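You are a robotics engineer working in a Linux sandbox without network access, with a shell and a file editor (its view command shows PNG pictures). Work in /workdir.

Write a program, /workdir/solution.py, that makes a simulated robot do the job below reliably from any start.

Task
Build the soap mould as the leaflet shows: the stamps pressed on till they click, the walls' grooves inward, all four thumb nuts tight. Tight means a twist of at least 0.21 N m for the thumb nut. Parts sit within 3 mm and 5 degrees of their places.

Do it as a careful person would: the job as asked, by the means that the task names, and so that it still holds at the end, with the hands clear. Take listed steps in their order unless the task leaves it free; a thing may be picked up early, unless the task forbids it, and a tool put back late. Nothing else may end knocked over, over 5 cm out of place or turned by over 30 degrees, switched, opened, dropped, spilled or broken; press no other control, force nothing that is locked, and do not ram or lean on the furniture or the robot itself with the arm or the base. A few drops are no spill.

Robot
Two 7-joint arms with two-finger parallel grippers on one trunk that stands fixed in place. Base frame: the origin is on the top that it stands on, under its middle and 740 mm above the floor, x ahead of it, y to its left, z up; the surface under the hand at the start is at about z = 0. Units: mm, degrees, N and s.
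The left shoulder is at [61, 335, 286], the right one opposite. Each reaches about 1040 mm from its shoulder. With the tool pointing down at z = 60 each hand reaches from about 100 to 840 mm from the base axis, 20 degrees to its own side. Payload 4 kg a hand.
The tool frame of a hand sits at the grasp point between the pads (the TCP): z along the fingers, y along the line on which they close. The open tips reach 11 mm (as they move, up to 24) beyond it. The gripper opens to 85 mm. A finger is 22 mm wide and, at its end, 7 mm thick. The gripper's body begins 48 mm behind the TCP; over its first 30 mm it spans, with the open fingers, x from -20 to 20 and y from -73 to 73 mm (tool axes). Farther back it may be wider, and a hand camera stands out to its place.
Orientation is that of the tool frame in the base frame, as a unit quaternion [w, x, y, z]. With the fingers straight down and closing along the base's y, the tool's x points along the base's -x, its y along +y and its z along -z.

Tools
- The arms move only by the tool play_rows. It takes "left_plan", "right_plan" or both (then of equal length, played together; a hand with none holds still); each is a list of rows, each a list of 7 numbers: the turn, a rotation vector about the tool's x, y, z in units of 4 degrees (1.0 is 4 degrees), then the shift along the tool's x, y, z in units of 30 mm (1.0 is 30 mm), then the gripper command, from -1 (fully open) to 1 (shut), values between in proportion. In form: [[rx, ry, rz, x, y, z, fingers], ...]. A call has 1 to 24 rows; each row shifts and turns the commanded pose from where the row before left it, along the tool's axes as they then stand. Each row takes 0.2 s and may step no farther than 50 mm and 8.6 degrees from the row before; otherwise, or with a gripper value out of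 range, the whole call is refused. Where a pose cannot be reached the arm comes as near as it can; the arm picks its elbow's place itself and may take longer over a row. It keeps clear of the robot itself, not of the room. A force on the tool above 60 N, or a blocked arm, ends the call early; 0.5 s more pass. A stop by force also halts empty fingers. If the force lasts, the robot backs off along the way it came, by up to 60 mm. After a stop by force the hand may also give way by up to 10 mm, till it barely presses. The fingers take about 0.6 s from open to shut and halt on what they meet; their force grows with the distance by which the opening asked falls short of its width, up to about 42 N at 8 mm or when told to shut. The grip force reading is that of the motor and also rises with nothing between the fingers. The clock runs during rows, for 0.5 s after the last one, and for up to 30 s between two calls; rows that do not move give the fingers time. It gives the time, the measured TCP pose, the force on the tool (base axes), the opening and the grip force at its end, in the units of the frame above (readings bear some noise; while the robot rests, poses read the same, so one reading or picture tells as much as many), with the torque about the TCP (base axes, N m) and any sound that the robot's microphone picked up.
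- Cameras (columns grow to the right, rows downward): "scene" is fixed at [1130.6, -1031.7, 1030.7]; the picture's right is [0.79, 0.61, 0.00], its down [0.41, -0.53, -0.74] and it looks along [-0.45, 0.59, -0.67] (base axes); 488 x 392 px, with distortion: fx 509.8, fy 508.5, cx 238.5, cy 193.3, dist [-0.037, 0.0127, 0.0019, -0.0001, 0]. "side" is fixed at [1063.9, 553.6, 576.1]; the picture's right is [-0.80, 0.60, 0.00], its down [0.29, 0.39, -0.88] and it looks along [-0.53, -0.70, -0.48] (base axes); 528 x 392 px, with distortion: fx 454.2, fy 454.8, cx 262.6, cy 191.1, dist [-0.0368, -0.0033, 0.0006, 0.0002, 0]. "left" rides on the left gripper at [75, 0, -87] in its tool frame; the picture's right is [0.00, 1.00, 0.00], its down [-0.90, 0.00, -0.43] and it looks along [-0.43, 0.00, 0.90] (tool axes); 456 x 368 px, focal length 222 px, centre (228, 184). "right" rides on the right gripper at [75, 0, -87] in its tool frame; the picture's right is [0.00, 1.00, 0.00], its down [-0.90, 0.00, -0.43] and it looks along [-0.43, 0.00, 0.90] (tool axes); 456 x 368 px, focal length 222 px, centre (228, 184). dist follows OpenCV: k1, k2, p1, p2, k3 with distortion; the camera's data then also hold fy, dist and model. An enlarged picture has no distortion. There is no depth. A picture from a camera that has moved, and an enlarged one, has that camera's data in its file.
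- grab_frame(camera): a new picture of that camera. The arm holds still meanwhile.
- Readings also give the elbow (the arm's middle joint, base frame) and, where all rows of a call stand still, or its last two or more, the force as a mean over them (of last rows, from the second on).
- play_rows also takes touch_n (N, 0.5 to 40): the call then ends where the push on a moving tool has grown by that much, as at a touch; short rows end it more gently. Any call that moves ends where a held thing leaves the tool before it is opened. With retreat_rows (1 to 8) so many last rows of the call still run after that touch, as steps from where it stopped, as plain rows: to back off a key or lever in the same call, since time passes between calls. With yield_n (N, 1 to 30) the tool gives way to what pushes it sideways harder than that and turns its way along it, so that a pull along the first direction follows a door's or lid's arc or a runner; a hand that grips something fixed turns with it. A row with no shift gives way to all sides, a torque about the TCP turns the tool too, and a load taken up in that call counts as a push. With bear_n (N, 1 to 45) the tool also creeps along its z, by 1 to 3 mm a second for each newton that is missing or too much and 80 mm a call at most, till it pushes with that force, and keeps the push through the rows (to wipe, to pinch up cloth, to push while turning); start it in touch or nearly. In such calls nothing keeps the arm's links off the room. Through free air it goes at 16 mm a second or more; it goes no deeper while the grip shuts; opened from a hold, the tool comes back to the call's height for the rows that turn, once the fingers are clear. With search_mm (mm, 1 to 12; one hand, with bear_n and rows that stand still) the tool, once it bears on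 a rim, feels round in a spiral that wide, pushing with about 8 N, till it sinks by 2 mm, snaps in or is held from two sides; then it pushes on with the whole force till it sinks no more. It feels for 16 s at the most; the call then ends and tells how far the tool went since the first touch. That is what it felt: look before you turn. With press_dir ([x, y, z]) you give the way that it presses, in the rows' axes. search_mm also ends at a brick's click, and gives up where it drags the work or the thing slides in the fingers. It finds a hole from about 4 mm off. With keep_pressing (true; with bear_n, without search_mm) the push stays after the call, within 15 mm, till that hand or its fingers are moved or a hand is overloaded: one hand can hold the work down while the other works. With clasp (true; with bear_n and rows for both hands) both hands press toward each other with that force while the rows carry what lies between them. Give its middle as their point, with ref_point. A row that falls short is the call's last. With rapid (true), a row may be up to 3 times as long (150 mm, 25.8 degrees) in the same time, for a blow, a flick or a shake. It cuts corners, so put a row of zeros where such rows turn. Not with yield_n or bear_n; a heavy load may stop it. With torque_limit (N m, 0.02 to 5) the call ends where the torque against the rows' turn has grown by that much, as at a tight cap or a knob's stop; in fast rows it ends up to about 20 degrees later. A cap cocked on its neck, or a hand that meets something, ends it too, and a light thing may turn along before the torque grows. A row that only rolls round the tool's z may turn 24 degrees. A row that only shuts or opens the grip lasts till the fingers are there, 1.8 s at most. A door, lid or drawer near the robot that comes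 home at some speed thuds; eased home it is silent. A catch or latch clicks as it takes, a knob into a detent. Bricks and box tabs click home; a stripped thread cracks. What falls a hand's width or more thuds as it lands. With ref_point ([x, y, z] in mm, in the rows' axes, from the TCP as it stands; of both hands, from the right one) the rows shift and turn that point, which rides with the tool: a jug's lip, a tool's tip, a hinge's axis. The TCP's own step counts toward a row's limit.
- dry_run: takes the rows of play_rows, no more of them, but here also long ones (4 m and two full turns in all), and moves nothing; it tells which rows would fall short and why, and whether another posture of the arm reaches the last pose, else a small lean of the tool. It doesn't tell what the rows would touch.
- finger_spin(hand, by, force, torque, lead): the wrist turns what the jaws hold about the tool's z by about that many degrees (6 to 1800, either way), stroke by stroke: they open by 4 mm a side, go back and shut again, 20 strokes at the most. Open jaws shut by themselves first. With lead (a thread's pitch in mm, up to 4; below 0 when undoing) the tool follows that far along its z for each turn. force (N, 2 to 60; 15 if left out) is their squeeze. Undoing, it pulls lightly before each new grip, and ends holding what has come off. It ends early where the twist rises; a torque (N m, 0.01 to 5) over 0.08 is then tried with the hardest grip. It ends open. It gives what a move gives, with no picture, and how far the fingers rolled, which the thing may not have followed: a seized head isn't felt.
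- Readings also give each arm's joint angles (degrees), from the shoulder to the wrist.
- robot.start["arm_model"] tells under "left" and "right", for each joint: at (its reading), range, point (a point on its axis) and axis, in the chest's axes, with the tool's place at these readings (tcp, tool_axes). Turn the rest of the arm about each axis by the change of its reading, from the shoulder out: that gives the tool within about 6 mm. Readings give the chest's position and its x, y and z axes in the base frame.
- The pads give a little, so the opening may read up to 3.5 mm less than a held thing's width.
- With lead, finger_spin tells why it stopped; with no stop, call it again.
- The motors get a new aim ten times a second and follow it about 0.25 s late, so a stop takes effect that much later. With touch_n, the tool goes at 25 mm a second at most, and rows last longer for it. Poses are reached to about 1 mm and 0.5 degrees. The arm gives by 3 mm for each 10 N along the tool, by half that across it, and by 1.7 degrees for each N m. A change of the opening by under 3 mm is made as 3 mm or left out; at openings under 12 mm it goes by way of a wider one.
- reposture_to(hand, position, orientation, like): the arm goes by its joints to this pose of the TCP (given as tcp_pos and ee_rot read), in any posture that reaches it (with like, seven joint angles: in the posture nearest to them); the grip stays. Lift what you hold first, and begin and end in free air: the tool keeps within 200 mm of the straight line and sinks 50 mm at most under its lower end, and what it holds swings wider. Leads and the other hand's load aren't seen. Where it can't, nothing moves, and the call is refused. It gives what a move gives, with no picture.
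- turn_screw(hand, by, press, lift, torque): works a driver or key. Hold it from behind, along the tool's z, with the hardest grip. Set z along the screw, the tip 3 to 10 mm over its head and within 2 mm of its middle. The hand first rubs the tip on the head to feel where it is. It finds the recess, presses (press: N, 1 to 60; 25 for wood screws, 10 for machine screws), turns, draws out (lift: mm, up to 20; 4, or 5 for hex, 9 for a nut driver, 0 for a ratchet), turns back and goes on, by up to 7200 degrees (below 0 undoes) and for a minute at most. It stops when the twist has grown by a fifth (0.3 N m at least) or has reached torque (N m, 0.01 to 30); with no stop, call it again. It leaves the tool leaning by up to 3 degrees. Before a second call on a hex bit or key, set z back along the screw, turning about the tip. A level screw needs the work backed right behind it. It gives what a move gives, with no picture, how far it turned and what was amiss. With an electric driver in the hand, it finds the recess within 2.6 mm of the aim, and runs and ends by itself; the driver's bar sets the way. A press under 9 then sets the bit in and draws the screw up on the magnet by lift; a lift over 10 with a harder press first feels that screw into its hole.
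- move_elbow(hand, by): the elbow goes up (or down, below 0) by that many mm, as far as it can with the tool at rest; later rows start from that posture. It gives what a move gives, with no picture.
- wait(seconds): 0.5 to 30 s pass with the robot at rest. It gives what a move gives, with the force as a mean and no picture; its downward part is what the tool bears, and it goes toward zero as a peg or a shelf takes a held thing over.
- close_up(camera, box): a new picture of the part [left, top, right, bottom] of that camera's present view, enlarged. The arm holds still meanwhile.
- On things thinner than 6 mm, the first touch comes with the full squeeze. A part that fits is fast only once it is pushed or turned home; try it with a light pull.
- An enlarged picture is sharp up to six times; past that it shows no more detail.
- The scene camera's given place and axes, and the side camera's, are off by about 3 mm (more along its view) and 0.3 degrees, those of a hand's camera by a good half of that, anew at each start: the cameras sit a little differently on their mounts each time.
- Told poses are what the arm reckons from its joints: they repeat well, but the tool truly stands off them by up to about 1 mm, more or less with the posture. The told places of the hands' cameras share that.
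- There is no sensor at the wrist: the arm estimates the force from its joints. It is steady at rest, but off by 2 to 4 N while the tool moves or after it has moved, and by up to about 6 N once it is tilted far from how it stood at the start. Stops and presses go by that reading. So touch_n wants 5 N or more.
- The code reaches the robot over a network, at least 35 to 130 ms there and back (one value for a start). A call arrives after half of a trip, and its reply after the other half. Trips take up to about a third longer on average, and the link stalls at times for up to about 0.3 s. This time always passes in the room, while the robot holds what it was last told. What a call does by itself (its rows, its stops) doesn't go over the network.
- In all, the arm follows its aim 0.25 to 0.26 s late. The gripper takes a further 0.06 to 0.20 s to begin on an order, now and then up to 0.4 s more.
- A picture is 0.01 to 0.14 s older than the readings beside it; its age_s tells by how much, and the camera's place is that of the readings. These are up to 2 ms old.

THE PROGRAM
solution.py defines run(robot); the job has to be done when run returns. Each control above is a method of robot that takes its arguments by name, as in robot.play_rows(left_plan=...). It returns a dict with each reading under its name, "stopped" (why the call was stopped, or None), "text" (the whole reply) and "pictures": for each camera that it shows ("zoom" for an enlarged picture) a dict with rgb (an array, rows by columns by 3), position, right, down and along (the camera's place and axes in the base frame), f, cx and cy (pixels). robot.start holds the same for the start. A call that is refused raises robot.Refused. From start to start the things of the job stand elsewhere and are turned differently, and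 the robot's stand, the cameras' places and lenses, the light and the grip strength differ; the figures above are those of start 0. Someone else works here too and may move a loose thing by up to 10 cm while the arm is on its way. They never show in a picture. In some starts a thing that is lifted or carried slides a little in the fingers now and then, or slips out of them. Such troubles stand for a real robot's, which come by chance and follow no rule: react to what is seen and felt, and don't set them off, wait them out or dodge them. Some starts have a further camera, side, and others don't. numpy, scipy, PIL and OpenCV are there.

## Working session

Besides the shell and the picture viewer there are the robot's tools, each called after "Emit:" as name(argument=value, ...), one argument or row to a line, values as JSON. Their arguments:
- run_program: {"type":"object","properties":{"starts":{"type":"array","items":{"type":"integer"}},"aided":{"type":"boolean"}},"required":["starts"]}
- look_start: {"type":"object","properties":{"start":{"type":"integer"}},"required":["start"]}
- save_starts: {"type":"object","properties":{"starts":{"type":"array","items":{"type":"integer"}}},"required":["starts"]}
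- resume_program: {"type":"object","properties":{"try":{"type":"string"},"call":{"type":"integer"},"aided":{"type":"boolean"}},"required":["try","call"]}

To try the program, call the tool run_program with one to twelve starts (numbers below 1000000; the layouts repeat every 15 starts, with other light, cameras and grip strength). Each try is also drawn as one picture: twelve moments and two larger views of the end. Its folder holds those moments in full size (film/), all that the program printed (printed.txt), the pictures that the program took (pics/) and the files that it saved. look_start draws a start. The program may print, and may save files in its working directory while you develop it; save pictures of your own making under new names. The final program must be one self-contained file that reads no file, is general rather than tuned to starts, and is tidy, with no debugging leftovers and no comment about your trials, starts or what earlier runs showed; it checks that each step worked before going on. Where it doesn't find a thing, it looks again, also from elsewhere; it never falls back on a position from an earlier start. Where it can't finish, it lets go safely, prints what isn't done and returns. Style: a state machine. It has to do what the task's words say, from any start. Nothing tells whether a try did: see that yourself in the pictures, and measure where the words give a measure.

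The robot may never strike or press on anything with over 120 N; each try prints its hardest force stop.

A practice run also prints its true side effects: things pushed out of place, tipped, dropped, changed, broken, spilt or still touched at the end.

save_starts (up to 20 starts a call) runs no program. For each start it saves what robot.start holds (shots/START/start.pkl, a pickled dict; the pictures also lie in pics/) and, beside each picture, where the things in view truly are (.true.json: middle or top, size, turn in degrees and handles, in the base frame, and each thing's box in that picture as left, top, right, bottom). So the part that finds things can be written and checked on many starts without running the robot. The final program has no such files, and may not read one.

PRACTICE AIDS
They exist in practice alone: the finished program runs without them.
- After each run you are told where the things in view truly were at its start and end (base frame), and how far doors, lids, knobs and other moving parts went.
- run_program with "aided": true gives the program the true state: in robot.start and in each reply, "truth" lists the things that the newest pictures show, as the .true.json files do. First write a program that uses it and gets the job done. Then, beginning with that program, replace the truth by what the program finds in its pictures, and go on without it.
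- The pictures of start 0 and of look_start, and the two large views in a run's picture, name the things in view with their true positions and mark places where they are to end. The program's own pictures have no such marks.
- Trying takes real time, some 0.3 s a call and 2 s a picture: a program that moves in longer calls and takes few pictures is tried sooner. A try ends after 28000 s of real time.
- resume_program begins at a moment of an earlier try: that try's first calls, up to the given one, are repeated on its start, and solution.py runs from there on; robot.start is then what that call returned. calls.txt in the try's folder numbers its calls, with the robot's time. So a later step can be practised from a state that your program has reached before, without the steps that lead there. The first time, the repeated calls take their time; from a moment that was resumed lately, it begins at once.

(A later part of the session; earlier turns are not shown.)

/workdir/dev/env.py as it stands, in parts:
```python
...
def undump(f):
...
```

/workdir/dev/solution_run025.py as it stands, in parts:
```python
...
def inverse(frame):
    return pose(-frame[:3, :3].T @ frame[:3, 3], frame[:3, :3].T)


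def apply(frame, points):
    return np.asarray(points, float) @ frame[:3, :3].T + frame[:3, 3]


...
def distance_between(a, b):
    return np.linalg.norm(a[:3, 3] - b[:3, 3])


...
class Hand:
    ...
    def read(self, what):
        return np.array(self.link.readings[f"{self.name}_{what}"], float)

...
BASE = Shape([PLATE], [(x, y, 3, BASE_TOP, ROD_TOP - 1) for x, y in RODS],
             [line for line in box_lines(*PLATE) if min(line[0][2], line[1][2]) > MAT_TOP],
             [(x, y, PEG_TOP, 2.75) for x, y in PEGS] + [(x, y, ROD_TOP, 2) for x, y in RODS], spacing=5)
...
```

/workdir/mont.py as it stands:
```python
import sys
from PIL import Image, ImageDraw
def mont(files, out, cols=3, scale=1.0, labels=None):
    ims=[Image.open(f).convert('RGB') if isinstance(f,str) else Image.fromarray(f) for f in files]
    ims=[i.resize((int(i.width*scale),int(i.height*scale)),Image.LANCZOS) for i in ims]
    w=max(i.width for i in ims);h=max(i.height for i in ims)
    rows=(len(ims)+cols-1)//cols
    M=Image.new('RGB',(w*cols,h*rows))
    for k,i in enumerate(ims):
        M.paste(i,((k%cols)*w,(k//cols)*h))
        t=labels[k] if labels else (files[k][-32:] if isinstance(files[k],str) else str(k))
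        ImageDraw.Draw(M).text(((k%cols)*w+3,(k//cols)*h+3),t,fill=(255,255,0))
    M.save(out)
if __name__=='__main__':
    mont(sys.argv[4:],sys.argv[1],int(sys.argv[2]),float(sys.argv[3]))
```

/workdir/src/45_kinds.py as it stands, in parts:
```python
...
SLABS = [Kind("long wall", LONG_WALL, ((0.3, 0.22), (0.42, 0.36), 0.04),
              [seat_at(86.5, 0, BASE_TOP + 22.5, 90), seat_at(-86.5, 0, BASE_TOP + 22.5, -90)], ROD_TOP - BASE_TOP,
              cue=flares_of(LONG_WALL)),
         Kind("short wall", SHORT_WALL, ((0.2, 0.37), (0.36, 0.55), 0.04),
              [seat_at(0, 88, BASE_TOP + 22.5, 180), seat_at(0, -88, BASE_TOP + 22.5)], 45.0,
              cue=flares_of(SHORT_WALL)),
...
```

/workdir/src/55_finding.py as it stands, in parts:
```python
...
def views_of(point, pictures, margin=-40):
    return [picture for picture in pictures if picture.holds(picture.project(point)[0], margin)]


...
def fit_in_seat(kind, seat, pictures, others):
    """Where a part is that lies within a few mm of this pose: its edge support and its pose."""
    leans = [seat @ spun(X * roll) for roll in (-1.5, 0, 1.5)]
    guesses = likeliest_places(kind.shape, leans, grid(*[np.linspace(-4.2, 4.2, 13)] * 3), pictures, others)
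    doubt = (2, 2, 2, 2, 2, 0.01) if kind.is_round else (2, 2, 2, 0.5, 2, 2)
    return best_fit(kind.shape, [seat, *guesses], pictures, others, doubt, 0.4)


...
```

```bash
cd /workdir && diff dev/solution_run025.py solution.py
```

```text
768a769
> KINDS = [kind for step in STEPS for kind in step]
792a794,798
> def edge_ways(points, tangents, place, picture):
>     """Which way, and how far, a short piece of the edge at each point runs in the picture."""
>     return np.subtract(*picture.project(apply(place, [points + 0.1 * tangents, points]))[0])
> 
> 
846c852
<     """How well (0 to 1) the picture bears out each edge point of a placed shape, and the edges' normals."""
---
>     """How well (0 to 1) the picture bears out each edge point of a placed shape, and the edges' ways."""
853c859,860
<     return np.minimum(1.8 * merit, 1) * np.exp(-0.5 * (offsets / limit) ** 2), normals
---
>     marks = np.minimum(1.8 * merit, 1) * np.exp(-0.5 * (offsets / limit) ** 2)
>     return marks, edge_ways(points, tangents, place, picture)
1349c1356,1361
<     """Weights under which the few edges that run across a picture count as much as those that run down it."""
---
>     """Weights for edge points by the length that they show.
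> 
>     The few edges that run across the picture count as much as all those that run down it.
>     """
>     lengths = np.linalg.norm(ways, axis=1)
>     lengths /= lengths.max(initial=1e-9)
1351c1363
<     return (across / (across.sum() + 2) + ~across / ((~across).sum() + 2)) / 2
---
>     return sum(share / (share.sum() + 2) for share in (lengths * across, lengths * ~across)) / 2
1354,1358c1366,1390
< def slips(tool, opening, pitch_step, shift_step):
<     """The turns between the pads, and the shifts along them, that a held part may have made."""
<     pivot = tool @ pose(Z * (tip_reach(opening) - 8))
<     turns = [pivot @ spun(Y * pitch) @ inverse(pivot) for pitch in np.arange(-42, 43, pitch_step)]
<     return turns, grid(np.arange(-12, 12.1, shift_step), 0, np.arange(-9, 16, shift_step)) @ tool[:3, :3].T
---
> def likeliest_places(shape, places, shifts, pictures, others=()):
>     """The likeliest few of the poses of a shape, each moved by that of the shifts which suits it best."""
>     scores = np.zeros((len(places), len(shifts)))
>     for picture in pictures:
>         coarse = picture.coarse(np.mean(places, 0)[:3, 3], 1 / np.linalg.norm(shifts[1] - shifts[0]))
>         for place, score in zip(places, scores):
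>             points, tangents = seen_edges(shape, place, picture, others)
>             ways = edge_ways(points, tangents, place, coarse)
>             score += coarse.marks(coarse.project(apply(place, points) + shifts[:, None])[0], ways) @ even_weights(ways)
>     return [shifted(places[index], shifts[scores[index].argmax()]) for index in np.argsort(-scores.max(1))[:5]]
> 
> 
> def best_fit(shape, guesses, pictures, others, doubt, slack):
>     """The edge support and pose of the best of the fits that start from the guesses."""
>     places = [fit_edges(shape, guess, pictures, others, reach, doubt) for guess in guesses for reach in (1.2, 2.5)]
>     return max(((edge_support(shape, place, pictures, others, slack)[0], place) for place in places),
>                key=lambda fit: fit[0])
> 
> 
> def fit_in_seat(kind, seat, pictures, others):
>     """Where a part is that lies within a few mm of this pose: its edge support and its pose."""
>     leans = [seat @ spun(X * roll) for roll in (-1.5, 0, 1.5)]
>     guesses = likeliest_places(kind.shape, leans, grid(*[np.linspace(-4.2, 4.2, 13)] * 3), pictures, others)
>     doubt = (2, 2, 2, 2, 2, 0.01) if kind.is_round else (2, 2, 2, 0.5, 2, 2)
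>     return best_fit(kind.shape, [seat, *guesses], pictures, others, doubt, 0.4)
1361,1369c1393,1397
< def slipped_places(kind, expected, picture, turns, shifts, others=()):
<     """The likeliest few poses of a held part after one of the turns and one of the shifts."""
<     coarse, guesses = picture.coarse(expected[:3, 3], 1 / np.linalg.norm(shifts[1] - shifts[0])), []
<     for place in turns @ expected:
<         points, tangents = seen_edges(kind.shape, place, picture, others)
<         ways = np.subtract(*coarse.project(apply(place, [points + 0.1 * tangents, points]))[0])
<         scores = coarse.marks(coarse.project(apply(place, points) + shifts[:, None])[0], ways) @ even_weights(ways)
<         guesses.append((scores.max(), shifted(place, shifts[scores.argmax()])))
<     return [place for _, place in sorted(guesses, key=lambda guess: -guess[0])[:5]]
---
> def slips(place, tool, opening, pitch_step, shift_step):
>     """The poses to which a held part may have turned between the pads, and the shifts that it may have made."""
>     pivot = tool @ pose(Z * (tip_reach(opening) - 8))
>     places = [pivot @ spun(Y * pitch) @ inverse(pivot) @ place for pitch in np.arange(-42, 43, pitch_step)]
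>     return places, grid(np.arange(-12, 12.1, shift_step), 0, np.arange(-9, 16, shift_step)) @ tool[:3, :3].T
1383,1384c1411,1412
<         marks, normals = edge_marks(kind.shape, place, picture, (), 0.5)
<         return 0.4 + (marks - 0.4) @ even_weights(normals), place
---
>         marks, ways = edge_marks(kind.shape, place, picture, (), 0.5)
>         return 0.4 + (marks - 0.4) @ even_weights(ways), place
1387c1415
<     guesses = slipped_places(kind, expected, picture, *slips(picture.tool, picture.opening, 1.5, 0.7))
---
>     guesses = likeliest_places(kind.shape, *slips(expected, picture.tool, picture.opening, 1.5, 0.7), [picture])
1396,1400c1424,1425
<     doubt = np.r_[3 - 2.5 * closing, 0.3 + 3 * closing]
<     places = [fit_edges(kind.shape, guess, [picture], hand, 2.5, doubt)
<               for guess in slipped_places(kind, expected, picture, *slips(tool, opening, 1.0, 1.2), hand)]
<     return max(((edge_support(kind.shape, place, [picture], hand, 0.6)[0], place) for place in places),
<                key=lambda entry: entry[0])
---
>     guesses = likeliest_places(kind.shape, *slips(expected, tool, opening, 1.0, 1.2), [picture], hand)
>     return best_fit(kind.shape, guesses, [picture], hand, np.r_[3 - 2.5 * closing, 0.3 + 3 * closing], 0.6)
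1849a1875
> SEAT_PLAY, SEAT_TURN = (3.5, 3.5, 2.7), 5.0
1851c1877
< MOST_SETBACKS, MOST_PLANS = 8, 8
---
> MOST_SETBACKS, MOST_PLANS = 8, 12
1859,1863c1885,1889
< def seat_error(part, kit):
<     """How far a part is from its seat, in mm and in degrees."""
<     place = inverse(kit @ part.seat) @ part.place
<     turned = swing(Z, place[:3, 2]) if part.kind.is_round else turn_of(place[:3, :3])
<     return np.linalg.norm(place[:3, 3]), np.linalg.norm(turned)
---
> def sits_in(kind, place, seat):
>     """Whether a part at this place is down in the seat, within the play that it has there."""
>     place = inverse(seat) @ place
>     turned = swing(Z, place[:3, 2]) if kind.is_round else turn_of(place[:3, :3])
>     return np.linalg.norm(place[:3, 3] / SEAT_PLAY) < 1 and np.linalg.norm(turned) < SEAT_TURN
1951c1977,1978
<         wanted = {kind: len(scene.free_seats(kind)) for step in STEPS for kind in step}
---
>         self.search_seats(pictures, before)
>         wanted = {kind: len(kind.seats) - sum(part.kind is kind for part in scene.parts) for kind in KINDS}
1971a1999,2011
>     def search_seats(self, pictures, before):
>         """Looks for slabs in the free seats of the present step: one that left the fingers may have fallen in.
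> 
>         One that was known to be there before has been found to sit badly, and counts as loose.
>         """
>         scene, kind = self.scene, self.open_steps()[0][0]
>         for seat in scene.free_seats(kind) if kind in SLABS else ():
>             views = views_of(apply(scene.kit, seat[:3, 3]), pictures)
>             support, place = fit_in_seat(kind, scene.kit @ seat, views, scene.things())
>             if support > 0.55:
>                 known = any(part.kind is kind and distance_between(part.place, place) < 6 for part in before)
>                 scene.parts.append(Part(kind, place, None if known else seat))
> 
1981a2022,2029
>     def measure_kit(self, pictures, held=()):
>         """Follows the base, which creeps a little as parts go on. Tells whether the pictures show it there."""
>         others = [*held, *((part.kind.shape, part.place) for part in self.scene.seated())]
>         support, kit = best_fit(BASE, [self.scene.kit], pictures, others, (2, 2, 0.2, 0.02, 0.02, 0.5), 0.7)
>         if support > 0.43:
>             self.scene.move_kit(kit)
>         return support > 0.43
> 
1984,1988c2032,2033
<         scene = self.scene
<         inside = [(part.kind.shape, part.place) for part in scene.seated()]
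<         kit = fit_edges(BASE, scene.kit, pictures, inside, 3, (3, 3, 0.3, 0.05, 0.05, 1))
<         if edge_support(BASE, kit, pictures, inside, 0.8)[0] < 0.45:
<             kit = find_base(views_of(scene.kit[:3, 3], pictures))
---
>         if not self.measure_kit(pictures):
>             kit = find_base(views_of(self.scene.kit[:3, 3], pictures))
1991,1992c2036
<             kit = max((kit, kit @ spun(Z * 180)), key=lambda option: option[:3, 0] @ scene.kit[:3, 0])
<         scene.move_kit(kit)
---
>             self.scene.move_kit(max(kit @ HALF_TURNS[::2], key=lambda way: way[:3, 0] @ self.scene.kit[:3, 0]))
2107c2151,2152
<         if not self.look_at_hold() and not self.part.kind.is_round:
---
>         hold = self.worker.hold
>         if (not self.look_at_hold() or hold.tries > 1) and not self.part.kind.is_round:
2109,2110c2154,2155
<         self.worker.hold.plans += 1
<         if self.worker.hold.plans > MOST_PLANS:
---
>         hold.plans += 1
>         if hold.plans > MOST_PLANS:
2112c2157
<         _, seat, _, _ = plan_seating(self.worker, self.part, self.worker.hold.grasp)
---
>         _, seat, _, _ = plan_seating(self.worker, self.part, hold.grasp)
2152,2154c2197
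<         others = held + [(part.kind.shape, part.place) for part in scene.seated()]
<         kit = fit_edges(BASE, scene.kit, pictures, others, 3, (2, 2, 0.2, 0.02, 0.02, 0.5))
<         if edge_support(BASE, kit, pictures, others, 0.6)[0] < 0.4:
---
>         if not self.measure_kit(pictures, held):
2156d2198
<         scene.move_kit(kit)
2159,2160c2201,2202
<                 part.place = fit_edges(part.kind.shape, kit @ part.seat, pictures, held + scene.things(part, self.part),
<                                        1.5, (0.6, 0.6, 0.05, 0.05, 0.02, 0.3))
---
>                 part.place = fit_edges(part.kind.shape, scene.kit @ part.seat, pictures,
>                                        held + scene.things(part, self.part), 1.5, (0.6, 0.6, 0.05, 0.05, 0.02, 0.3))
2171,2172c2213,2215
<         place, entry = scene.fitted(kind, target), kind.entry - kind.halt
<         worker.travel(shifted(place, Z * (entry + 18)) @ worker.hold.grasp.tool)
---
>         place, entry = scene.kit @ target, kind.entry - kind.halt
>         mouth = shifted(scene.fitted(kind, target), Z * entry)
>         worker.travel(shifted(mouth, Z * 18) @ worker.hold.grasp.tool)
2177c2220
<         seated = self.enter(shifted(place, Z * entry), min(entry, ENTRY_DEPTH), sway) and self.lower(place)
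---
>         seated = self.enter(mouth, min(entry, ENTRY_DEPTH), sway) and self.lower(place)
2278c2321
<         """Looks whether the part sits in its seat."""
---
>         """Looks whether the part sits in its seat: from two sides, and from two more if that leaves a doubt."""
2281,2290c2324,2334
<         outline = corners(part.kind.shape, part.place)
<         pictures = [worker.look_at(outline, way, 240) for way in directions_round(part.place[:3, 1], 2, 0.35)]
<         doubt = (2, 2, 2, 2, 2, 0.01 if part.kind.is_round else 2)
<         part.place = fit_edges(part.kind.shape, part.place, pictures, scene.things(part), 2.5, doubt)
<         support = edge_support(part.kind.shape, part.place, pictures, scene.things(part))[0]
<         distance, angle = seat_error(part, scene.kit)
<         if support < 0.4 or distance > 2.7 or angle > 4:
<             part.seat = None
<             raise Setback(f"the {part.kind.name} does not sit right")
<         return self.done
---
>         outline, pictures, overviews = corners(part.kind.shape, part.place), [], []
>         for axis in (part.place[:3, 1], part.place[:3, 0] + part.place[:3, 1]):
>             for way in directions_round(axis, 2, 0.35):
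>                 pictures.append(worker.look_at(outline, way, 240))
>                 overviews.append(worker.picture_of(corners(BASE, scene.kit)))
>             self.measure_kit(overviews)
>             support, part.place = fit_in_seat(part.kind, scene.kit @ part.seat, pictures, scene.things(part))
>             if support > 0.5 and sits_in(part.kind, part.place, scene.kit @ part.seat):
>                 return self.done
>         part.seat = None
>         raise Setback(f"the {part.kind.name} does not sit right")
2336c2380
<         for kind in itertools.chain(*STEPS):
---
>         for kind in KINDS:
```

```bash
cd /workdir && cat src/90_job.py
```

```text
# ---------------------------------------------------------------- the job

FIRST_LOOKS = [(420, -90), (420, 90), (520, -250), (520, 250), (330, 0)]
STATIONS = [(x, y) for row, y in enumerate(range(-480, 481, 160)) for x in ((-20, 170), (170, -20))[row % 2]]
SURVEY_BOX, SURVEY_RAY = (76, 0, 380, 245), unit([(-0.17, 0, 1)])
SURVEY_VIEW = Z, 380, 0.1, SURVEY_RAY
FINGER_BOXES = ((88, 207, 184, 285), (272, 207, 368, 285))
ENTRY_SWAYS, ENTRY_DEPTH = (0.0, 0.9, 1.4, 1.9), 6.0
SEAT_PLAY, SEAT_TURN = (3.5, 3.5, 2.7), 5.0
NUT_TORQUE, NUT_PITCH = 0.3, 1.0
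MOST_SETBACKS, MOST_PLANS = 8, 12


def directions_round(axis, count, slope=0.55):
    """Directions evenly spread round the upright, the first toward the axis."""
    return [unit(Z + slope * turn(Z * (heading(axis) + 360 * index / count)) @ X) for index in range(count)]


def sits_in(kind, place, seat):
    """Whether a part at this place is down in the seat, within the play that it has there."""
    place = inverse(seat) @ place
    turned = swing(Z, place[:3, 2]) if kind.is_round else turn_of(place[:3, :3])
    return np.linalg.norm(place[:3, 3] / SEAT_PLAY) < 1 and np.linalg.norm(turned) < SEAT_TURN


class Job:
    """The state machine: each state is a method that gives the next state.

    find_mould -> survey -> choose -> inspect -> pick -> carry -> insert -> fasten -> done -> choose
    carry goes by way of hand_over where a part has to be turned; after a slip, hand_over and insert go back to it.
    fasten is press for a stamp, confirm for a slab, and tighten and confirm for a nut.
    With all parts home: choose -> review -> finish.
    A Setback leads from any state to recover and a new survey, and too many in a row lead to finish.
    """

    def __init__(self, robot):
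        self.link = Link(robot)
        self.workers = left, right = [Worker(self.link, name) for name in ("left", "right")]
        self.scene = left.scene = right.scene = Scene([left.arm, right.arm])
        left.other, right.other = right, left
        self.worker, self.part = right, None
        self.setbacks = self.surveys = self.reviews = 0
        self.random = np.random.default_rng(0)

    def run(self):
        """Steps through the states. A ValueError is a fit or a plan that had nothing to go on."""
        state = self.find_mould
        while state:
            try:
                state = state()
            except (Setback, ValueError) as setback:
                print(f"Setback: {setback}.")
                self.setbacks += 1
                state = self.recover if self.setbacks <= MOST_SETBACKS else self.finish

    def jitter(self, count):
        """Noise for the planners' costs, so that a step that failed is tried in another way."""
        return self.random.uniform(0, 6 * min(self.setbacks, 4), count)

    def use(self, worker):
        """Makes this the working hand, with the other one out of its way."""
        worker.other.park()
        self.worker = worker
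        return worker

    def best_placed(self, point):
        """The worker that has a point most easily in reach."""
        tools = np.array([pose(point + Z * 100, tool_rotation(yaw)) for yaw in range(0, 360, 45)])
        return max(self.workers, key=lambda worker: min(worker.arm.ease(tools).max(), 20) + 2 * (worker is self.worker))

    def find_mould(self):
        """Looks over the table for the mould's base, then calibrates both cameras on it."""
        for worker in self.workers:
            worker.open_to(FULL_OPENING)
            worker.move(glide(worker.tool, shifted(worker.tool, Z * max(400 - worker.tool[2, 3], 0))))
        worker, pictures = self.use(self.worker), []
        for x, y in FIRST_LOOKS:
            worker.travel(pose((x, y, 400), tool_rotation(worker.arm.side * -20)))
            pictures.append(worker.picture([0, 0, *worker.lens.size]))
            kit = find_base(pictures[-2:]) if len(pictures) > 1 else None
            if kit is not None:
                break
        else:
            raise Setback("the mould's base is not in sight")
        self.scene.mat = self.scene.kit = max((kit, kit @ spun(Z * 180)),
                                              key=lambda mat: edge_support(MAT, mat, pictures, slack=4)[0])
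        kits = [self.calibrate(self.use(hand)) for hand in (worker, worker.other)]
        self.scene.mat = self.scene.kit = mean_pose(kits)
        return self.survey

    def calibrate(self, worker):
        """Calibrates a hand's camera on three views of the base, and gives the kit frame as it sees it."""
        pictures = []
        for yaw in (0, -90, -180):
            rotation = tool_rotation(heading(self.scene.kit[:3, 0]) + worker.arm.side * (yaw - 30))
            aim = worker.lens.mount[:3, 3] + 330 * SURVEY_RAY[0]
            worker.travel(pose(apply(self.scene.kit, Z * BASE_TOP) - rotation @ aim, rotation))
            pictures.append(worker.picture(SURVEY_BOX))
        kit = calibrate(worker.lens, self.scene.kit, pictures, [worker.picture(box) for box in FINGER_BOXES])
        if edge_support(BASE, kit, pictures)[0] < 0.45:
            self.scene.kit = None
            raise Setback(f"the {worker.name} camera does not show the base clearly")
        measure_grey(worker.lens, kit, pictures)
        return kit

    def survey(self):
        """Finds the base and all loose parts anew."""
        scene, pictures = self.scene, self.table_pictures()
        self.find_kit_again(pictures)
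        before, scene.parts = scene.parts, scene.seated()
        self.search_seats(pictures, before)
        wanted = {kind: len(kind.seats) - sum(part.kind is kind for part in scene.parts) for kind in KINDS}
        for find in (find_slabs, functools.partial(find_rounds, empty=scene.empty)):
            for kind, place in find(wanted, pictures, scene.mat, scene.things()):
                scene.parts.append(self.identify(kind, place, before))
        return self.choose

    def table_pictures(self):
        """Takes pictures all over the table, each time from other places."""
        shift = self.random.uniform(-45, 45, 2) * (self.surveys > 0)
        self.surveys += 1
        spots, pictures = apply(self.scene.mat, [[[*(station + shift), MAT_TOP]] for station in STATIONS]), []
        costs = {worker: [worker.vantage(spot, *SURVEY_VIEW)[0] + 10 * (spot[0, 1] * worker.arm.side < 0)
                          for spot in spots] for worker in self.workers}
        for worker in (self.worker, self.worker.other):
            self.use(worker).open_to(FULL_OPENING)
            for spot in spots[np.less(costs[worker], costs[worker.other])][::int(worker.arm.side)]:
                with contextlib.suppress(NoWay):
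                    worker.go_to_vantage(spot, *SURVEY_VIEW)
                    pictures.append(worker.picture(SURVEY_BOX))
        return pictures

    def search_seats(self, pictures, before):
        """Looks for slabs in the free seats of the present step: one that left the fingers may have fallen in.

        One that was known to be there before has been found to sit badly, and counts as loose.
        """
        scene, kind = self.scene, self.open_steps()[0][0]
        for seat in scene.free_seats(kind) if kind in SLABS else ():
            views = views_of(apply(scene.kit, seat[:3, 3]), pictures)
            support, place = fit_in_seat(kind, scene.kit @ seat, views, scene.things())
            if support > 0.55:
                known = any(part.kind is kind and distance_between(part.place, place) < 6 for part in before)
                scene.parts.append(Part(kind, place, None if known else seat))

    def identify(self, kind, place, before):
        """The part for a find. What sits on a rod is a nut, and a close look tells kinds apart better than a survey."""
        for seat in self.scene.free_seats(NUTS) if kind.colour == NUTS.colour else ():
            if np.linalg.norm(apply(inverse(self.scene.kit @ seat), place[:3, 3]) * (1, 1, 0.3)) < 4:
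                return Part(NUTS, pose(place[:3, 3]), seat)
        for part in before:
            if part.inspected and part.kind.colour == kind.colour and distance_between(part.place, place) < 3:
                return Part(part.kind, place, inspected=True)
        return Part(kind, place)

    def measure_kit(self, pictures, held=()):
        """Follows the base, which creeps a little as parts go on. Tells whether the pictures show it there."""
        others = [*held, *((part.kind.shape, part.place) for part in self.scene.seated())]
        support, kit = best_fit(BASE, [self.scene.kit], pictures, others, (2, 2, 0.2, 0.02, 0.02, 0.5), 0.7)
        if support > 0.43:
            self.scene.move_kit(kit)
        return support > 0.43

    def find_kit_again(self, pictures):
        """Measures the base anew, and searches for it if it has been moved."""
        if not self.measure_kit(pictures):
            kit = find_base(views_of(self.scene.kit[:3, 3], pictures))
            if kit is None:
                raise Setback("the mould's base is not in sight")
            self.scene.move_kit(max(kit @ HALF_TURNS[::2], key=lambda way: way[:3, 0] @ self.scene.kit[:3, 0]))

    def choose(self):
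        """Takes the next part of the first step of the leaflet that is not done."""
        for step in STEPS:
            parts = [part for part in self.scene.parts if part.kind in step and not part.home
                     and (part.seat is not None or self.scene.free_seats(part.kind))]
            if parts:
                parts.sort(key=lambda part: (part.seat is None, self.best_placed(part.place[:3, 3]) is not self.worker,
                                             self.random.random() * self.setbacks))
                self.part = parts[0]
                return self.inspect if self.part.seat is None else self.fasten
            lacking = [kind.name for kind in step if self.scene.free_seats(kind)]
            if lacking:
                raise Setback(f"no {lacking[0]} is in sight")
        return self.review

    def inspect(self):
        """Looks closely at the part from several sides to learn just how it lies."""
        part, place, others = self.part, self.part.place, self.scene.things(self.part)
        worker = self.use(self.best_placed(place[:3, 3]))
        worker.open_to(FULL_OPENING)
        if part.kind.is_round:
            outline = place[:3, 3] + box_corners((-20, -20, -20), (20, 20, 20))
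            pictures = [worker.look_at(outline, way, 200) for way in directions_round(place[:3, 2], 3)]
            score, part.kind, place = fit_round(look_alikes(part.kind), place[:3, 3], pictures, others, [place])
        else:
            pictures = []
            for way in directions_round(np.cross(Z, place[:3, 0]), 2):
                pictures.append(worker.look_at(corners(part.kind.shape, place), way, 240))
                if part.kind.cue:
                    pictures.append(worker.picture_of(apply(place, box_corners((-35, -11, -23), (35, 11, 23)))))
            score, place = fit_slab(part.kind, place, pictures, others, len(HALF_TURNS))
        if score < 0.5:
            self.scene.empty.append(part.place[:3, 3])
            raise Setback(f"the {part.kind.name} is not where it was")
        part.place, part.inspected = right_way_up(part.kind, place, pictures, others), True
        return self.pick if part.kind in self.open_steps()[0] else self.choose

    def open_steps(self):
        """The steps of the leaflet that are not done."""
        return [step for step in STEPS if sum(part.home and part.kind in step for part in self.scene.parts)
                < sum(len(kind.seats) for kind in step)]

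    def pick(self):
        """Grips the part, after a last look at it between the open fingers, and lifts it."""
        part = self.part
        plan = plan_pick(part, [self.worker, self.worker.other], self.jitter)
        if plan is None:
            self.scene.felt = []
            raise Setback(f"the {part.kind.name} leaves no room for the fingers")
        worker, part.place, grasp, opening = plan
        self.use(worker).open_to(opening)
        worker.travel(backed(part.place @ grasp.tool, APPROACH))
        part.place = self.aim_at(part.place, self.scene.things(part))
        self.take(part.place, grasp)
        worker.withdraw(Z)
        return self.carry

    def aim_at(self, place, others, doubt=0.7):
        """The part's pose as the working hand sees it now, where that agrees with the pose known."""
        part, shape = self.part, self.part.kind.shape
        picture = self.worker.picture_of(corners(shape, place))
        turns = np.array([2, 2, 0.01] if part.kind.is_round else [1, 0.3, 0.5])
        seen = fit_edges(shape, place, [picture], others, 3, np.r_[1, 1, 1, turns] * doubt)
        if edge_support(shape, seen, [picture], others)[0] < 0.45:
            raise Setback(f"the {part.kind.name} is not where it was")
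        return seen

    def take(self, place, grasp):
        """Reaches in and grips the part that is at this place."""
        worker, part, goal = self.worker, self.part, place @ grasp.tool
        if not worker.reach_in(goal):
            self.scene.felt.append((Shape(list(finger_boxes(worker.opening))[:2]), backed(worker.tool, -36)))
            raise Setback(f"the fingers met something on their way to the {part.kind.name}")
        worker.settle(goal, tolerance=0.7)
        worker.close_on(part, grasp.taken_at(inverse(place) @ worker.tool))

    def look_at_hold(self, doubt=(1, 0, 0, 0, 0, 0)):
        """Measures how the part sits in the fingers, and tells whether it has stayed as it was.

        The hand's own camera sees a slab edge on: that shows a slip, but not how it went.
        """
        worker, kind = self.worker, self.part.kind
        worker.check_grip()
        picture = worker.picture_of(corners(kind.shape, worker.held_place))
        expected = picture.tool @ inverse(worker.hold.grasp.tool)
        if not kind.is_round:
            expected = fit_between_pads(kind, expected, picture, doubt)
        support, place = fit_held(kind, expected, picture)
        if kind.is_round and support < 0.4:
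            raise Setback(f"the {kind.name} is not clearly seen in the fingers")
        stayed = support > 0.4 and edge_shift(kind.shape, expected, place, picture) < 2.6
        if stayed or kind.is_round:
            place = place if kind.is_round else expected
            worker.hold.grasp = Grasp(inverse(place) @ picture.tool, worker.hold.grasp.width)
        return stayed

    def look_from_side(self):
        """Shows a slab that has slipped to the other hand's camera, to learn how it sits now."""
        worker = self.worker
        worker.feel_to(shifted(worker.tool, Z * 40), 25)
        worker.travel(pose(self.scene.kit[:3, 3] + (60, 60 * worker.arm.side, 200), tool_rotation(180)))
        outline = apply(worker.tool, list(itertools.product((-150, 150), (0,), (-25, 85))))
        picture = worker.other.look_at(outline, 0.7 * Z - worker.arm.side * Y, 260)
        worker.other.park()
        worker.check_grip()
        support, place = fit_from_side(self.part.kind, worker.held_place, worker.tool, worker.opening, picture)
        if support < 0.45:
            raise Setback(f"the {self.part.kind.name} is not clearly seen in the fingers")
        worker.hold.grasp = worker.hold.grasp.taken_at(inverse(place) @ worker.tool)
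        self.look_at_hold((1, 0.7, 0.7, 0.15, 0.15, 0.15))

    def carry(self):
        """Decides whether this hand can put the part in, or the other one has to take it."""
        hold = self.worker.hold
        if (not self.look_at_hold() or hold.tries > 1) and not self.part.kind.is_round:
            self.look_from_side()
        hold.plans += 1
        if hold.plans > MOST_PLANS:
            raise Setback(f"the {self.part.kind.name} keeps slipping")
        _, seat, _, _ = plan_seating(self.worker, self.part, hold.grasp)
        return self.hand_over if seat is None else self.insert

    def hand_over(self):
        """Holds the part out for the other hand, which takes it from its upper side."""
        giver, receiver, part = self.worker, self.worker.other, self.part
        _, grasp, twin = best_second_grasp(part.kind, giver.hold.grasp,
                                           functools.cache(lambda grasp: plan_seating(receiver, part, grasp)[0]))
        meeting = grasp and plan_meeting(giver, Grasp(twin @ grasp.tool, grasp.width), self.jitter)
        if meeting is None:
            raise Setback(f"the {part.kind.name} cannot be handed over")
        giver.travel(meeting @ giver.hold.grasp.tool)
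        if not self.look_at_hold():
            return self.carry
        place, others = giver.held_place @ twin, [(gripper_shape(round(giver.opening)), giver.tool)]
        self.worker = receiver
        receiver.open_to(grasp.width + 12)
        receiver.travel(backed(place @ grasp.tool, 110))
        place = self.aim_at(place, others, 1.5)
        if part.kind.cue:
            seen = right_way_up(part.kind, place, [receiver.picture_of(apply(place, part.kind.cue.points))], others)
            if seen is not place:
                giver.hold.grasp = Grasp(inverse(seen) @ place @ giver.hold.grasp.tool, giver.hold.grasp.width)
                self.use(giver)
                return self.carry
        if not receiver.reach_in(backed(place @ grasp.tool, APPROACH)):
            raise Setback("the hands touched")
        giver.check_grip()
        self.take(self.aim_at(place, others, 1.5), grasp)
        giver.hold = None
        giver.let_go(giver.opening + RELEASE_ROOMS[0][0], -giver.tool[:3, 2])
        giver.feel_to(backed(giver.tool, 40), 15)
        giver.park()
        return self.carry

    def look_at_mould(self):
        """Measures the base, and the play of the walls and dividers on it, as the working hand sees them now."""
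        worker, scene = self.worker, self.scene
        pictures = [worker.picture_of(corners(BASE, scene.kit))]
        held = [(self.part.kind.shape, worker.held_place)]
        if not self.measure_kit(pictures, held):
            raise Setback("the mould's base is not where it was")
        for part in scene.seated():
            if part.kind in SLABS[:3]:
                part.place = fit_edges(part.kind.shape, scene.kit @ part.seat, pictures,
                                       held + scene.things(part, self.part), 1.5, (0.6, 0.6, 0.05, 0.05, 0.02, 0.3))

    def insert(self):
        """Brings the part over its seat and lowers it, checking that it goes in."""
        worker, part, scene, kind = self.worker, self.part, self.scene, self.part.kind
        _, seat, tool, opening = plan_seating(worker, part, worker.hold.grasp)
        target = inverse(scene.kit) @ tool @ inverse(worker.hold.grasp.tool)
        worker.travel(backed(shifted(tool, (scene.kit[:3, 3] - tool[:3, 3]) * (0.4, 0.4, 0) + Z * 60), 110))
        if not self.look_at_hold():
            return self.carry
        self.look_at_mould()
        place, entry = scene.kit @ target, kind.entry - kind.halt
        mouth = shifted(scene.fitted(kind, target), Z * entry)
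        worker.travel(shifted(mouth, Z * 18) @ worker.hold.grasp.tool)
        if not self.look_at_hold():
            return self.carry
        self.link.heard, sway = "", ENTRY_SWAYS[worker.hold.tries]
        worker.hold.tries += 1
        seated = self.enter(mouth, min(entry, ENTRY_DEPTH), sway) and self.lower(place)
        if not seated and "snap" not in self.link.heard:
            worker.feel_to(shifted(worker.tool, Z * (entry + 15 - self.heights_over(place).min())), 25)
            if worker.hold.tries == len(ENTRY_SWAYS):
                raise Setback(f"the {kind.name} does not go in")
            return self.carry
        worker.let_go(opening, unit(Z - worker.tool[:3, 2]) if kind.is_round else Z)
        part.seat, part.place = seat, scene.kit @ shifted(seat, Z * kind.halt)
        return self.fasten

    def heights_over(self, place):
        """How far each corner of the held part is above its own in that place."""
        shape = self.part.kind.shape
        return (corners(shape, self.worker.held_place) - corners(shape, place))[:, 2]

    def enter(self, mouth, depth, sway):
        """Lowers the held part by depth into the mouth, circling by sway, and tells whether all of it went in."""
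        worker, span = self.worker, self.part.kind.shape.high[0]
        above = shifted(mouth, Z * 2.5) @ worker.hold.grasp.tool
        if not worker.feel_to(above, 14):
            return False
        worker.settle(above, span)
        way = []
        for share in np.linspace(0, 1, 25 if sway else 5)[1:]:
            angle, radius = 8 * math.pi * share, sway * min(1, 8 * (1 - share))
            step = [radius * math.cos(angle), radius * math.sin(angle), 1 - share * (depth + 1),
                    0, 0, 0.4 * radius * math.sin(0.6 * angle)]
            way.append(nudged(mouth, np.array(step)) @ worker.hold.grasp.tool)
        worker.move(way, touch_n=14 if sway else 8)
        trusted = self.look_at_hold() or self.part.kind.is_round or sway == ENTRY_SWAYS[-1]
        return trusted and self.heights_over(mouth).max() < -0.5 * depth

    def lower(self, place):
        """Lowers the held part till it rests, and tells whether that is in the place."""
        worker, height = self.worker, math.inf
        for force in (7, 9, 12):
            worker.feel_to(shifted(place, -Z * 2) @ worker.hold.grasp.tool, force)
            before, height = height, self.heights_over(place).mean()
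            if height < 1.2 or before - height < 2:
                break
            worker.move([shifted(worker.tool, Z * 2)])
        if not self.part.kind.is_round:
            return height < 6
        self.look_at_hold()
        return self.heights_over(place).max() < 2

    def fasten(self):
        """Decides what a part that is on its seat needs yet."""
        return self.press if self.part.kind in STAMPS else self.tighten if self.part.kind is NUTS else self.confirm

    def over_part(self, grasp):
        """Brings the better placed hand above the seated part, for a grasp from straight above."""
        part = self.part
        for worker in (self.worker, self.worker.other):
            _, _, tool, _ = plan_release(worker, part, grasp, [part.place])
            if tool is not None:
                self.use(worker).travel(backed(tool, APPROACH))
                return worker, tool
        raise Setback(f"the {part.kind.name} in the mould is out of reach")

    def press(self):
        """Presses the stamp down with the shut finger tips till it clicks."""
        if "snap" not in self.link.heard:
            worker, tool = self.over_part(Grasp(pose(Z * (6 + tip_reach(0)), DOWN), 0))
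            worker.open_to(0)
            worker.feel_to(shifted(tool, -Z * 4), 6)
            for force in (30, 45):
                if "snap" not in self.link.heard:
                    worker.play([], rest=20, bear_n=force)
            worker.withdraw(Z, APPROACH)
        if "snap" not in self.link.heard:
            self.part.seat = None
            raise Setback(f"the {self.part.kind.name} did not click")
        return self.done

    def tighten(self):
        """Runs the nut down its rod till the twist is well over what counts as tight."""
        part = self.part
        grasp = Grasp(*rim_grasp(NUT, 0, 6.5))
        self.worker.open_to(grasp.width + 14)
        worker, tool = self.over_part(grasp)
        worker.open_to(grasp.width + 14)
        seat, part.seat = part.seat, None
        part.place, part.seat = self.aim_at(tool @ inverse(grasp.tool), self.scene.things(part)), seat
        goal = pose(apply(part.place, grasp.tool[:3, 3]), tool[:3, :3])
        if not worker.reach_in(goal):
            raise Setback("the fingers met something on their way to the thumb nut")
        worker.settle(goal)
        for _ in range(5):
            reply = self.link.call("finger_spin", hand=worker.name, by=1800, force=30,
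                                   torque=NUT_TORQUE, lead=NUT_PITCH)
            tight = "rose to the torque" in reply["text"]
            if tight or "nothing" in reply["text"]:
                break
        part.place = shifted(part.place, Z * (worker.tool[2, 3] - goal[2, 3]))
        worker.let_go(grasp.width + 14, Z)
        if not tight:
            raise Setback("the thumb nut did not come tight")
        return self.confirm

    def confirm(self):
        """Looks whether the part sits in its seat: from two sides, and from two more if that leaves a doubt."""
        part, scene, worker = self.part, self.scene, self.worker
        worker.open_to(FULL_OPENING)
        outline, pictures, overviews = corners(part.kind.shape, part.place), [], []
        for axis in (part.place[:3, 1], part.place[:3, 0] + part.place[:3, 1]):
            for way in directions_round(axis, 2, 0.35):
                pictures.append(worker.look_at(outline, way, 240))
                overviews.append(worker.picture_of(corners(BASE, scene.kit)))
            self.measure_kit(overviews)
            support, part.place = fit_in_seat(part.kind, scene.kit @ part.seat, pictures, scene.things(part))
            if support > 0.5 and sits_in(part.kind, part.place, scene.kit @ part.seat):
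                return self.done
        part.seat = None
        raise Setback(f"the {part.kind.name} does not sit right")

    def done(self):
        """Books the part as home."""
        part = self.part
        if part.kind in STAMPS:
            part.place = self.scene.kit @ part.seat
        part.home, self.setbacks, self.scene.felt = True, 0, []
        return self.choose

    def review(self):
        """Has each nut tried once more, since tightening one can slacken another."""
        if self.reviews:
            return self.finish
        self.reviews += 1
        for part in self.scene.seated(NUTS):
            part.home = False
        return self.choose

    def free_hands(self):
        """Lays down what a hand holds, and brings both hands into free air."""
        for worker in sorted(self.workers, key=lambda worker: worker.hold is not None):
            with contextlib.suppress(Setback):
                worker.check_grip()
            if not worker.hold:
                worker.let_go(min(worker.opening + 10, FULL_OPENING), -worker.tool[:3, 2])
                worker.park()
                continue
            worker.withdraw(Z)
            tool, opening = plan_setting_down(worker)
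            worker.travel(shifted(tool, Z * APPROACH))
            worker.reach_in(shifted(tool, -Z * 2))
            worker.let_go(opening, -worker.tool[:3, 2])

    def recover(self):
        self.free_hands()
        return self.find_mould if self.scene.kit is None else self.survey

    def finish(self):
        """Leaves the hands clear, and tells what is not done."""
        try:
            self.free_hands()
            for worker in self.workers:
                worker.park()
        except Setback as setback:
            print(f"The hands could not be cleared: {setback}.")
        for kind in KINDS:
            lacking = len(kind.seats) - sum(part.home for part in self.scene.seated(kind))
            if lacking:
                print(f"Not done: {lacking} of {len(kind.seats)}, {kind.name}.")
        if not self.open_steps():
            print("The mould is built.")


def run(robot):
    Job(robot).run()
```

```bash
cd /workdir && cat > /tmp/c4.py <<'EOF'
exec(open('/workdir/dev/env.py').read())
for f in sorted(glob.glob('/workdir/runs/02[234]_start*/p*_survey.pkl')):
    if 'p001' in f and '024' not in f: continue
    d=undump(f); known=[tuple(x) for x in d['known']]; kit=[p for s,p in known if s is BASE][0]; W={k:v for k,v in d['wanted']}
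    k=next((k for k in SLABS if W[k]),None)
    if k is not SLABS[0]: continue
    for st in k.seats:
        there=[i for i,(s,p) in enumerate(known) if s is k.shape and distance_between(p,kit@st)<5]
        if there: continue
        s,F=fit_in_seat(k,kit@st,views_of(apply(kit,st[:3,3]),d['pictures']),known)
        if s>0.44: print(f,round(float(s),2),(inverse(kit@st)@F)[:3,3].round(1),{a.name:b for a,b in W.items() if b})
EOF
timeout 550 python3 -u /tmp/c4.py
```

```text
/workdir/runs/024_start68/p095_survey.pkl 0.75 [-0.6  0.1 -1.1] {'long wall': 1, 'short wall': 2, 'long divider': 1, 'cross divider': 2, 'clamp bar': 2, 'thumb nut': 4}
```

```bash
cd /workdir && ls runs/024_start68/*survey* ; grep -n -B12 -A25 "p095" runs/024_start68/printed.txt | cut -c1-220 | head -100; grep -n "Setback" runs/024_start68/printed.txt
```

```text
runs/024_start68/p001_survey.pkl
runs/024_start68/p095_survey.pkl
1:Setback 354 the long wall left the fingers
```

```bash
cd /workdir && ls runs/024_start68/ | grep -v pkl; cat runs/024_start68/printed.txt | cut -c1-200 | head; grep -n -B25 -A30 "left the fingers" runs/024_start68/log.txt | cut -c1-220
```

```text
calls.txt
d002_insp.jpg
d003_insp.jpg
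d004_insp.jpg
d005_aim_at.jpg
d006_held.jpg
d007_held.jpg
d008_look_at_mould.jpg
d009_held.jpg
d010_held.jpg
d011_held.jpg
d012_insp.jpg
d013_insp.jpg
d014_insp.jpg
d015_aim_at.jpg
d016_held.jpg
d017_held.jpg
d018_look_at_mould.jpg
d019_held.jpg
d020_held.jpg
d021_held.jpg
d022_insp.jpg
d023_insp.jpg
d024_insp.jpg
d025_aim_at.jpg
d026_held.jpg
d027_held.jpg
d028_look_at_mould.jpg
d029_held.jpg
d030_held.jpg
d031_held.jpg
d032_insp.jpg
d033_insp.jpg
d034_insp.jpg
d035_aim_at.jpg
d036_held.jpg
d037_held.jpg
d038_look_at_mould.jpg
d039_held.jpg
d040_held.jpg
d041_held.jpg
d042_insp.jpg
d043_insp.jpg
d044_insp.jpg
d045_aim_at.jpg
d046_held.jpg
d047_held.jpg
d048_look_at_mould.jpg
d049_held.jpg
d050_held.jpg
d051_held.jpg
d052_insp.jpg
d053_insp.jpg
d054_insp.jpg
d055_aim_at.jpg
d056_held.jpg
d057_held.jpg
d058_look_at_mould.jpg
d059_held.jpg
d060_held.jpg
d061_held.jpg
d062_insp.jpg
d063_insp.jpg
d064_insp.jpg
d065_insp.jpg
d066_aim_at.jpg
d067_held.jpg
d068_held.jpg
d069_look_at_mould.jpg
d070_held.jpg
d071_held.jpg
d072_held.jpg
d073_held.jpg
d074_held.jpg
d075_side.jpg
d076_held.jpg
d077_held.jpg
d078_look_at_mould.jpg
d079_held.jpg
d080_held.jpg
d081_confirm.jpg
d082_confirm.jpg
d083_insp.jpg
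d084_insp.jpg
d085_insp.jpg
d086_insp.jpg
d087_aim_at.jpg
d088_held.jpg
d089_held.jpg
d090_aim_at.jpg
d091_aim_at.jpg
d092_held.jpg
d093_held.jpg
d094_look_at_mould.jpg
d096_insp.jpg
d097_insp.jpg
d098_insp.jpg
d099_insp.jpg
d100_aim_at.jpg
d101_held.jpg
d102_held.jpg
d103_look_at_mould.jpg
d104_held.jpg
d105_held.jpg
d106_confirm.jpg
d107_confirm.jpg
d108_insp.jpg
d109_insp.jpg
d110_insp.jpg
d111_insp.jpg
d112_aim_at.jpg
d113_held.jpg
d114_held.jpg
d115_look_at_mould.jpg
d116_held.jpg
d117_held.jpg
d118_confirm.jpg
d119_confirm.jpg
d120_insp.jpg
d121_insp.jpg
d122_insp.jpg
d123_insp.jpg
d124_aim_at.jpg
d125_held.jpg
d126_held.jpg
d127_look_at_mould.jpg
d128_held.jpg
d129_held.jpg
d130_held.jpg
d131_side.jpg
d132_held.jpg
d133_held.jpg
d134_look_at_mould.jpg
d135_held.jpg
d136_held.jpg
d137_confirm.jpg
d138_confirm.jpg
d139_insp.jpg
d140_insp.jpg
d141_aim_at.jpg
d142_held.jpg
d143_held.jpg
d144_look_at_mould.jpg
d145_held.jpg
d146_held.jpg
d147_confirm.jpg
d148_confirm.jpg
d149_insp.jpg
d150_insp.jpg
d151_aim_at.jpg
d152_held.jpg
d153_held.jpg
d154_look_at_mould.jpg
d155_held.jpg
d156_held.jpg
d157_confirm.jpg
d158_confirm.jpg
d159_insp.jpg
d160_insp.jpg
d161_aim_at.jpg
d162_held.jpg
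d163_held.jpg
d164_look_at_mould.jpg
d165_held.jpg
d166_held.jpg
d167_confirm.jpg
d168_confirm.jpg
d169_insp.jpg
d170_insp.jpg
d171_aim_at.jpg
d172_held.jpg
d173_held.jpg
d174_look_at_mould.jpg
d175_held.jpg
d176_held.jpg
d177_held.jpg
d178_held.jpg
d179_look_at_mould.jpg
d180_held.jpg
d181_held.jpg
d182_confirm.jpg
d183_confirm.jpg
d184_insp.jpg
d185_insp.jpg
d186_aim_at.jpg
d187_held.jpg
d188_held.jpg
d189_look_at_mould.jpg
d190_held.jpg
d191_held.jpg
d192_confirm.jpg
d193_confirm.jpg
d194_insp.jpg
d195_insp.jpg
d196_insp.jpg
d197_aim_at.jpg
d198_held.jpg
d199_held.jpg
d200_look_at_mould.jpg
d201_held.jpg
d202_held.jpg
d203_held.jpg
d204_aim_at.jpg
d205_confirm.jpg
d206_confirm.jpg
d207_insp.jpg
d208_insp.jpg
d209_insp.jpg
d210_aim_at.jpg
d211_held.jpg
d212_held.jpg
d213_look_at_mould.jpg
d214_held.jpg
d215_held.jpg
d216_held.jpg
d217_aim_at.jpg
d218_confirm.jpg
d219_confirm.jpg
d220_insp.jpg
d221_insp.jpg
d222_insp.jpg
d223_aim_at.jpg
d224_held.jpg
d225_held.jpg
d226_look_at_mould.jpg
d227_held.jpg
d228_held.jpg
d229_held.jpg
d230_aim_at.jpg
d231_confirm.jpg
d232_confirm.jpg
d233_insp.jpg
d234_insp.jpg
d235_insp.jpg
d236_aim_at.jpg
d237_held.jpg
d238_held.jpg
d239_look_at_mould.jpg
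d240_held.jpg
d241_held.jpg
d242_held.jpg
d243_aim_at.jpg
d244_confirm.jpg
d245_confirm.jpg
d246_aim_at.jpg
d247_confirm.jpg
d248_confirm.jpg
d249_aim_at.jpg
d250_confirm.jpg
d251_confirm.jpg
d252_aim_at.jpg
d253_confirm.jpg
d254_confirm.jpg
d255_aim_at.jpg
d256_confirm.jpg
d257_confirm.jpg
film
film.png
log.txt
pics
printed.txt
solution.py
Setback 354 the long wall left the fingers
The mould is built.
home 19 setbacks 1 real 7097
136-    fitted [0. 0. 0.] []
137-      held d79 0.67 1.1 [ 0.8 -1.1 -0.1] 
138-      held d80 0.54 2.0 [-0.2  0.6  0.7] 
139-    enter True 0.9 [-6.25 -5.94] [ 0.48  0.37 -6.1   0.23 -0.05  0.13] [-0.1 -0.3  0.1]
140-    lower True [ 0.14  0.45 -0.99  0.23 -0.05 -0.02] [1.9 0.2 0.1]
141-[314 t592 r1789 c91] confirm long wall right
142-    confirm d[81, 82] support 0.86/746 [-87.1  -0.2  54.7] tilt 0 yaw -89.9
143-[320 t604 r1809 c92] inspect long wall right
144-    inspect d[83, 84, 85, 86] long wall 0.77 [  15.2 -415.7   20.2] tilt 82 yaw 19.9
145-[328 t616 r1831 c93] pick long wall right
146-    pick ('right', 'grasp [-44. -13.   0.] from 90 w45 c12', 'open', np.float64(61.0), 'lean', 9)
147-    aim_at d[87] support 0.82/137 [  15.  -415.7   19.6] tilt 82 yaw 20.0
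148-[334 t629 r1863 c94] carry long wall right
149-      held d88 0.91 0.2  
150-[335 t629 r1864 c94] hand_over long wall right
151-    meet grasp [ 4.   0.  27.3] from 0 w21 c0 ('[   0. -130.  200.] tilt 35 yaw -42.4', array([54.96, 35.46]))
152-      held d89 0.78 0.1  
153-    aim_at d[90] support 0.81/246 [  -1.7 -132.   200.5] tilt 36 yaw -42.5
154-    aim_at d[91] support 0.77/207 [  -1.6 -131.5  201.1] tilt 36 yaw -42.7
155-[349 t658 r1937 c95] carry long wall left
156-      held d92 0.62 0.5  
157-[350 t658 r1938 c96] insert long wall left
158-      held d93 0.54 1.0  
159-    look_at_mould d[94] support 0.77/181 [ 0.1 -0.   0. ] tilt 0 yaw 0.1
160-    fitted [0. 0. 0.] [[0.6, -0.2, 0.0]]
161:  SETBACK the long wall left the fingers
162-[354 t667 r1961 c97] recover long wall left
163-[360 t679 r1982 c97] survey long wall left
164-    found 8 of 8 short w [   2. -232.   37.] 1; cross d [  2. 250.  35.] 0; short w [  51. -195.   38.] 2; long di [  2. 170.  35.] 0; clamp b [  3. 364.  29.] 0; clamp b [  3. 300.  29.] 179; cross d [  2. 210.  35.
165-    found 4 of 4 thumb n [164. 174.  22.] 1; thumb n [141. -14.  22.] 1; thumb n [214. 168.  22.] 3; thumb n [209. 367.  22.] 2
166-[391 t729 r2095 c120] inspect long wall right
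167-    inspect d[96, 97, 98, 99] long wall 0.86 [85.6 -0.2 54.6] tilt 0 yaw 90.1
168-[399 t763 r2151 c121] pick long wall right
169-    pick ('right', 'grasp [ 4.   0.  27.3] from 0 w21 c0', 'open', np.float64(37.0), 'lean', 0)
170-    aim_at d[100] support 0.86/203 [86.  -0.3 54.6] tilt 0 yaw 90.2
171-[405 t777 r2187 c121] carry long wall right
172-      held d101 0.78 1.4 [-0.5  1.2  0.2] 
173-[406 t777 r2188 c122] insert long wall right
174-      held d102 0.79 1.9 [-0.8  1.5 -0.4] 
175-    look_at_mould d[103] support 0.77/179 [-0.7  0.7  0. ] tilt 0 yaw 0.1
176-    fitted [0. 0. 0.] [[0.7, -0.4, 0.1]]
177-      held d104 0.72 1.2 [-0.5  1.1  0.2] 
178-      held d105 0.77 1.1 [-0.5  1.1  0.1] 
179-    enter True 0.0 [-6.22 -6.22] [-0.49 -0.27 -6.22 -0.07 -0.01  0.03] [0.9 1.8 0.2]
180-    lower True [-0.61 -0.21  1.09 -0.12  0.1   0.03] [ 1.4 -0.6  2.8]
181-[420 t800 r2259 c124] confirm long wall right
182-    confirm d[106, 107] support 0.86/753 [86.2  0.3 55. ] tilt 0 yaw 90.0
183-[425 t808 r2273 c124] inspect short wall right
184-    inspect d[108, 109, 110, 111] short wall 0.90 [   0.8 -232.3   36.4] tilt 0 yaw -180.0
185-[432 t815 r2287 c125] pick short wall right
186-    pick ('right', 'grasp [ 4.   0.  27.5] from 0 w12 c0', 'open', np.float64(28.0), 'lean', 0)
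187-    aim_at d[112] support 0.92/127 [   0.7 -232.3   36.5] tilt 0 yaw 180.0
188-[438 t825 r2307 c125] carry short wall right
189-      held d113 0.87 0.4  
190-[439 t825 r2309 c126] insert short wall right
191-      held d114 0.84 0.2  
```

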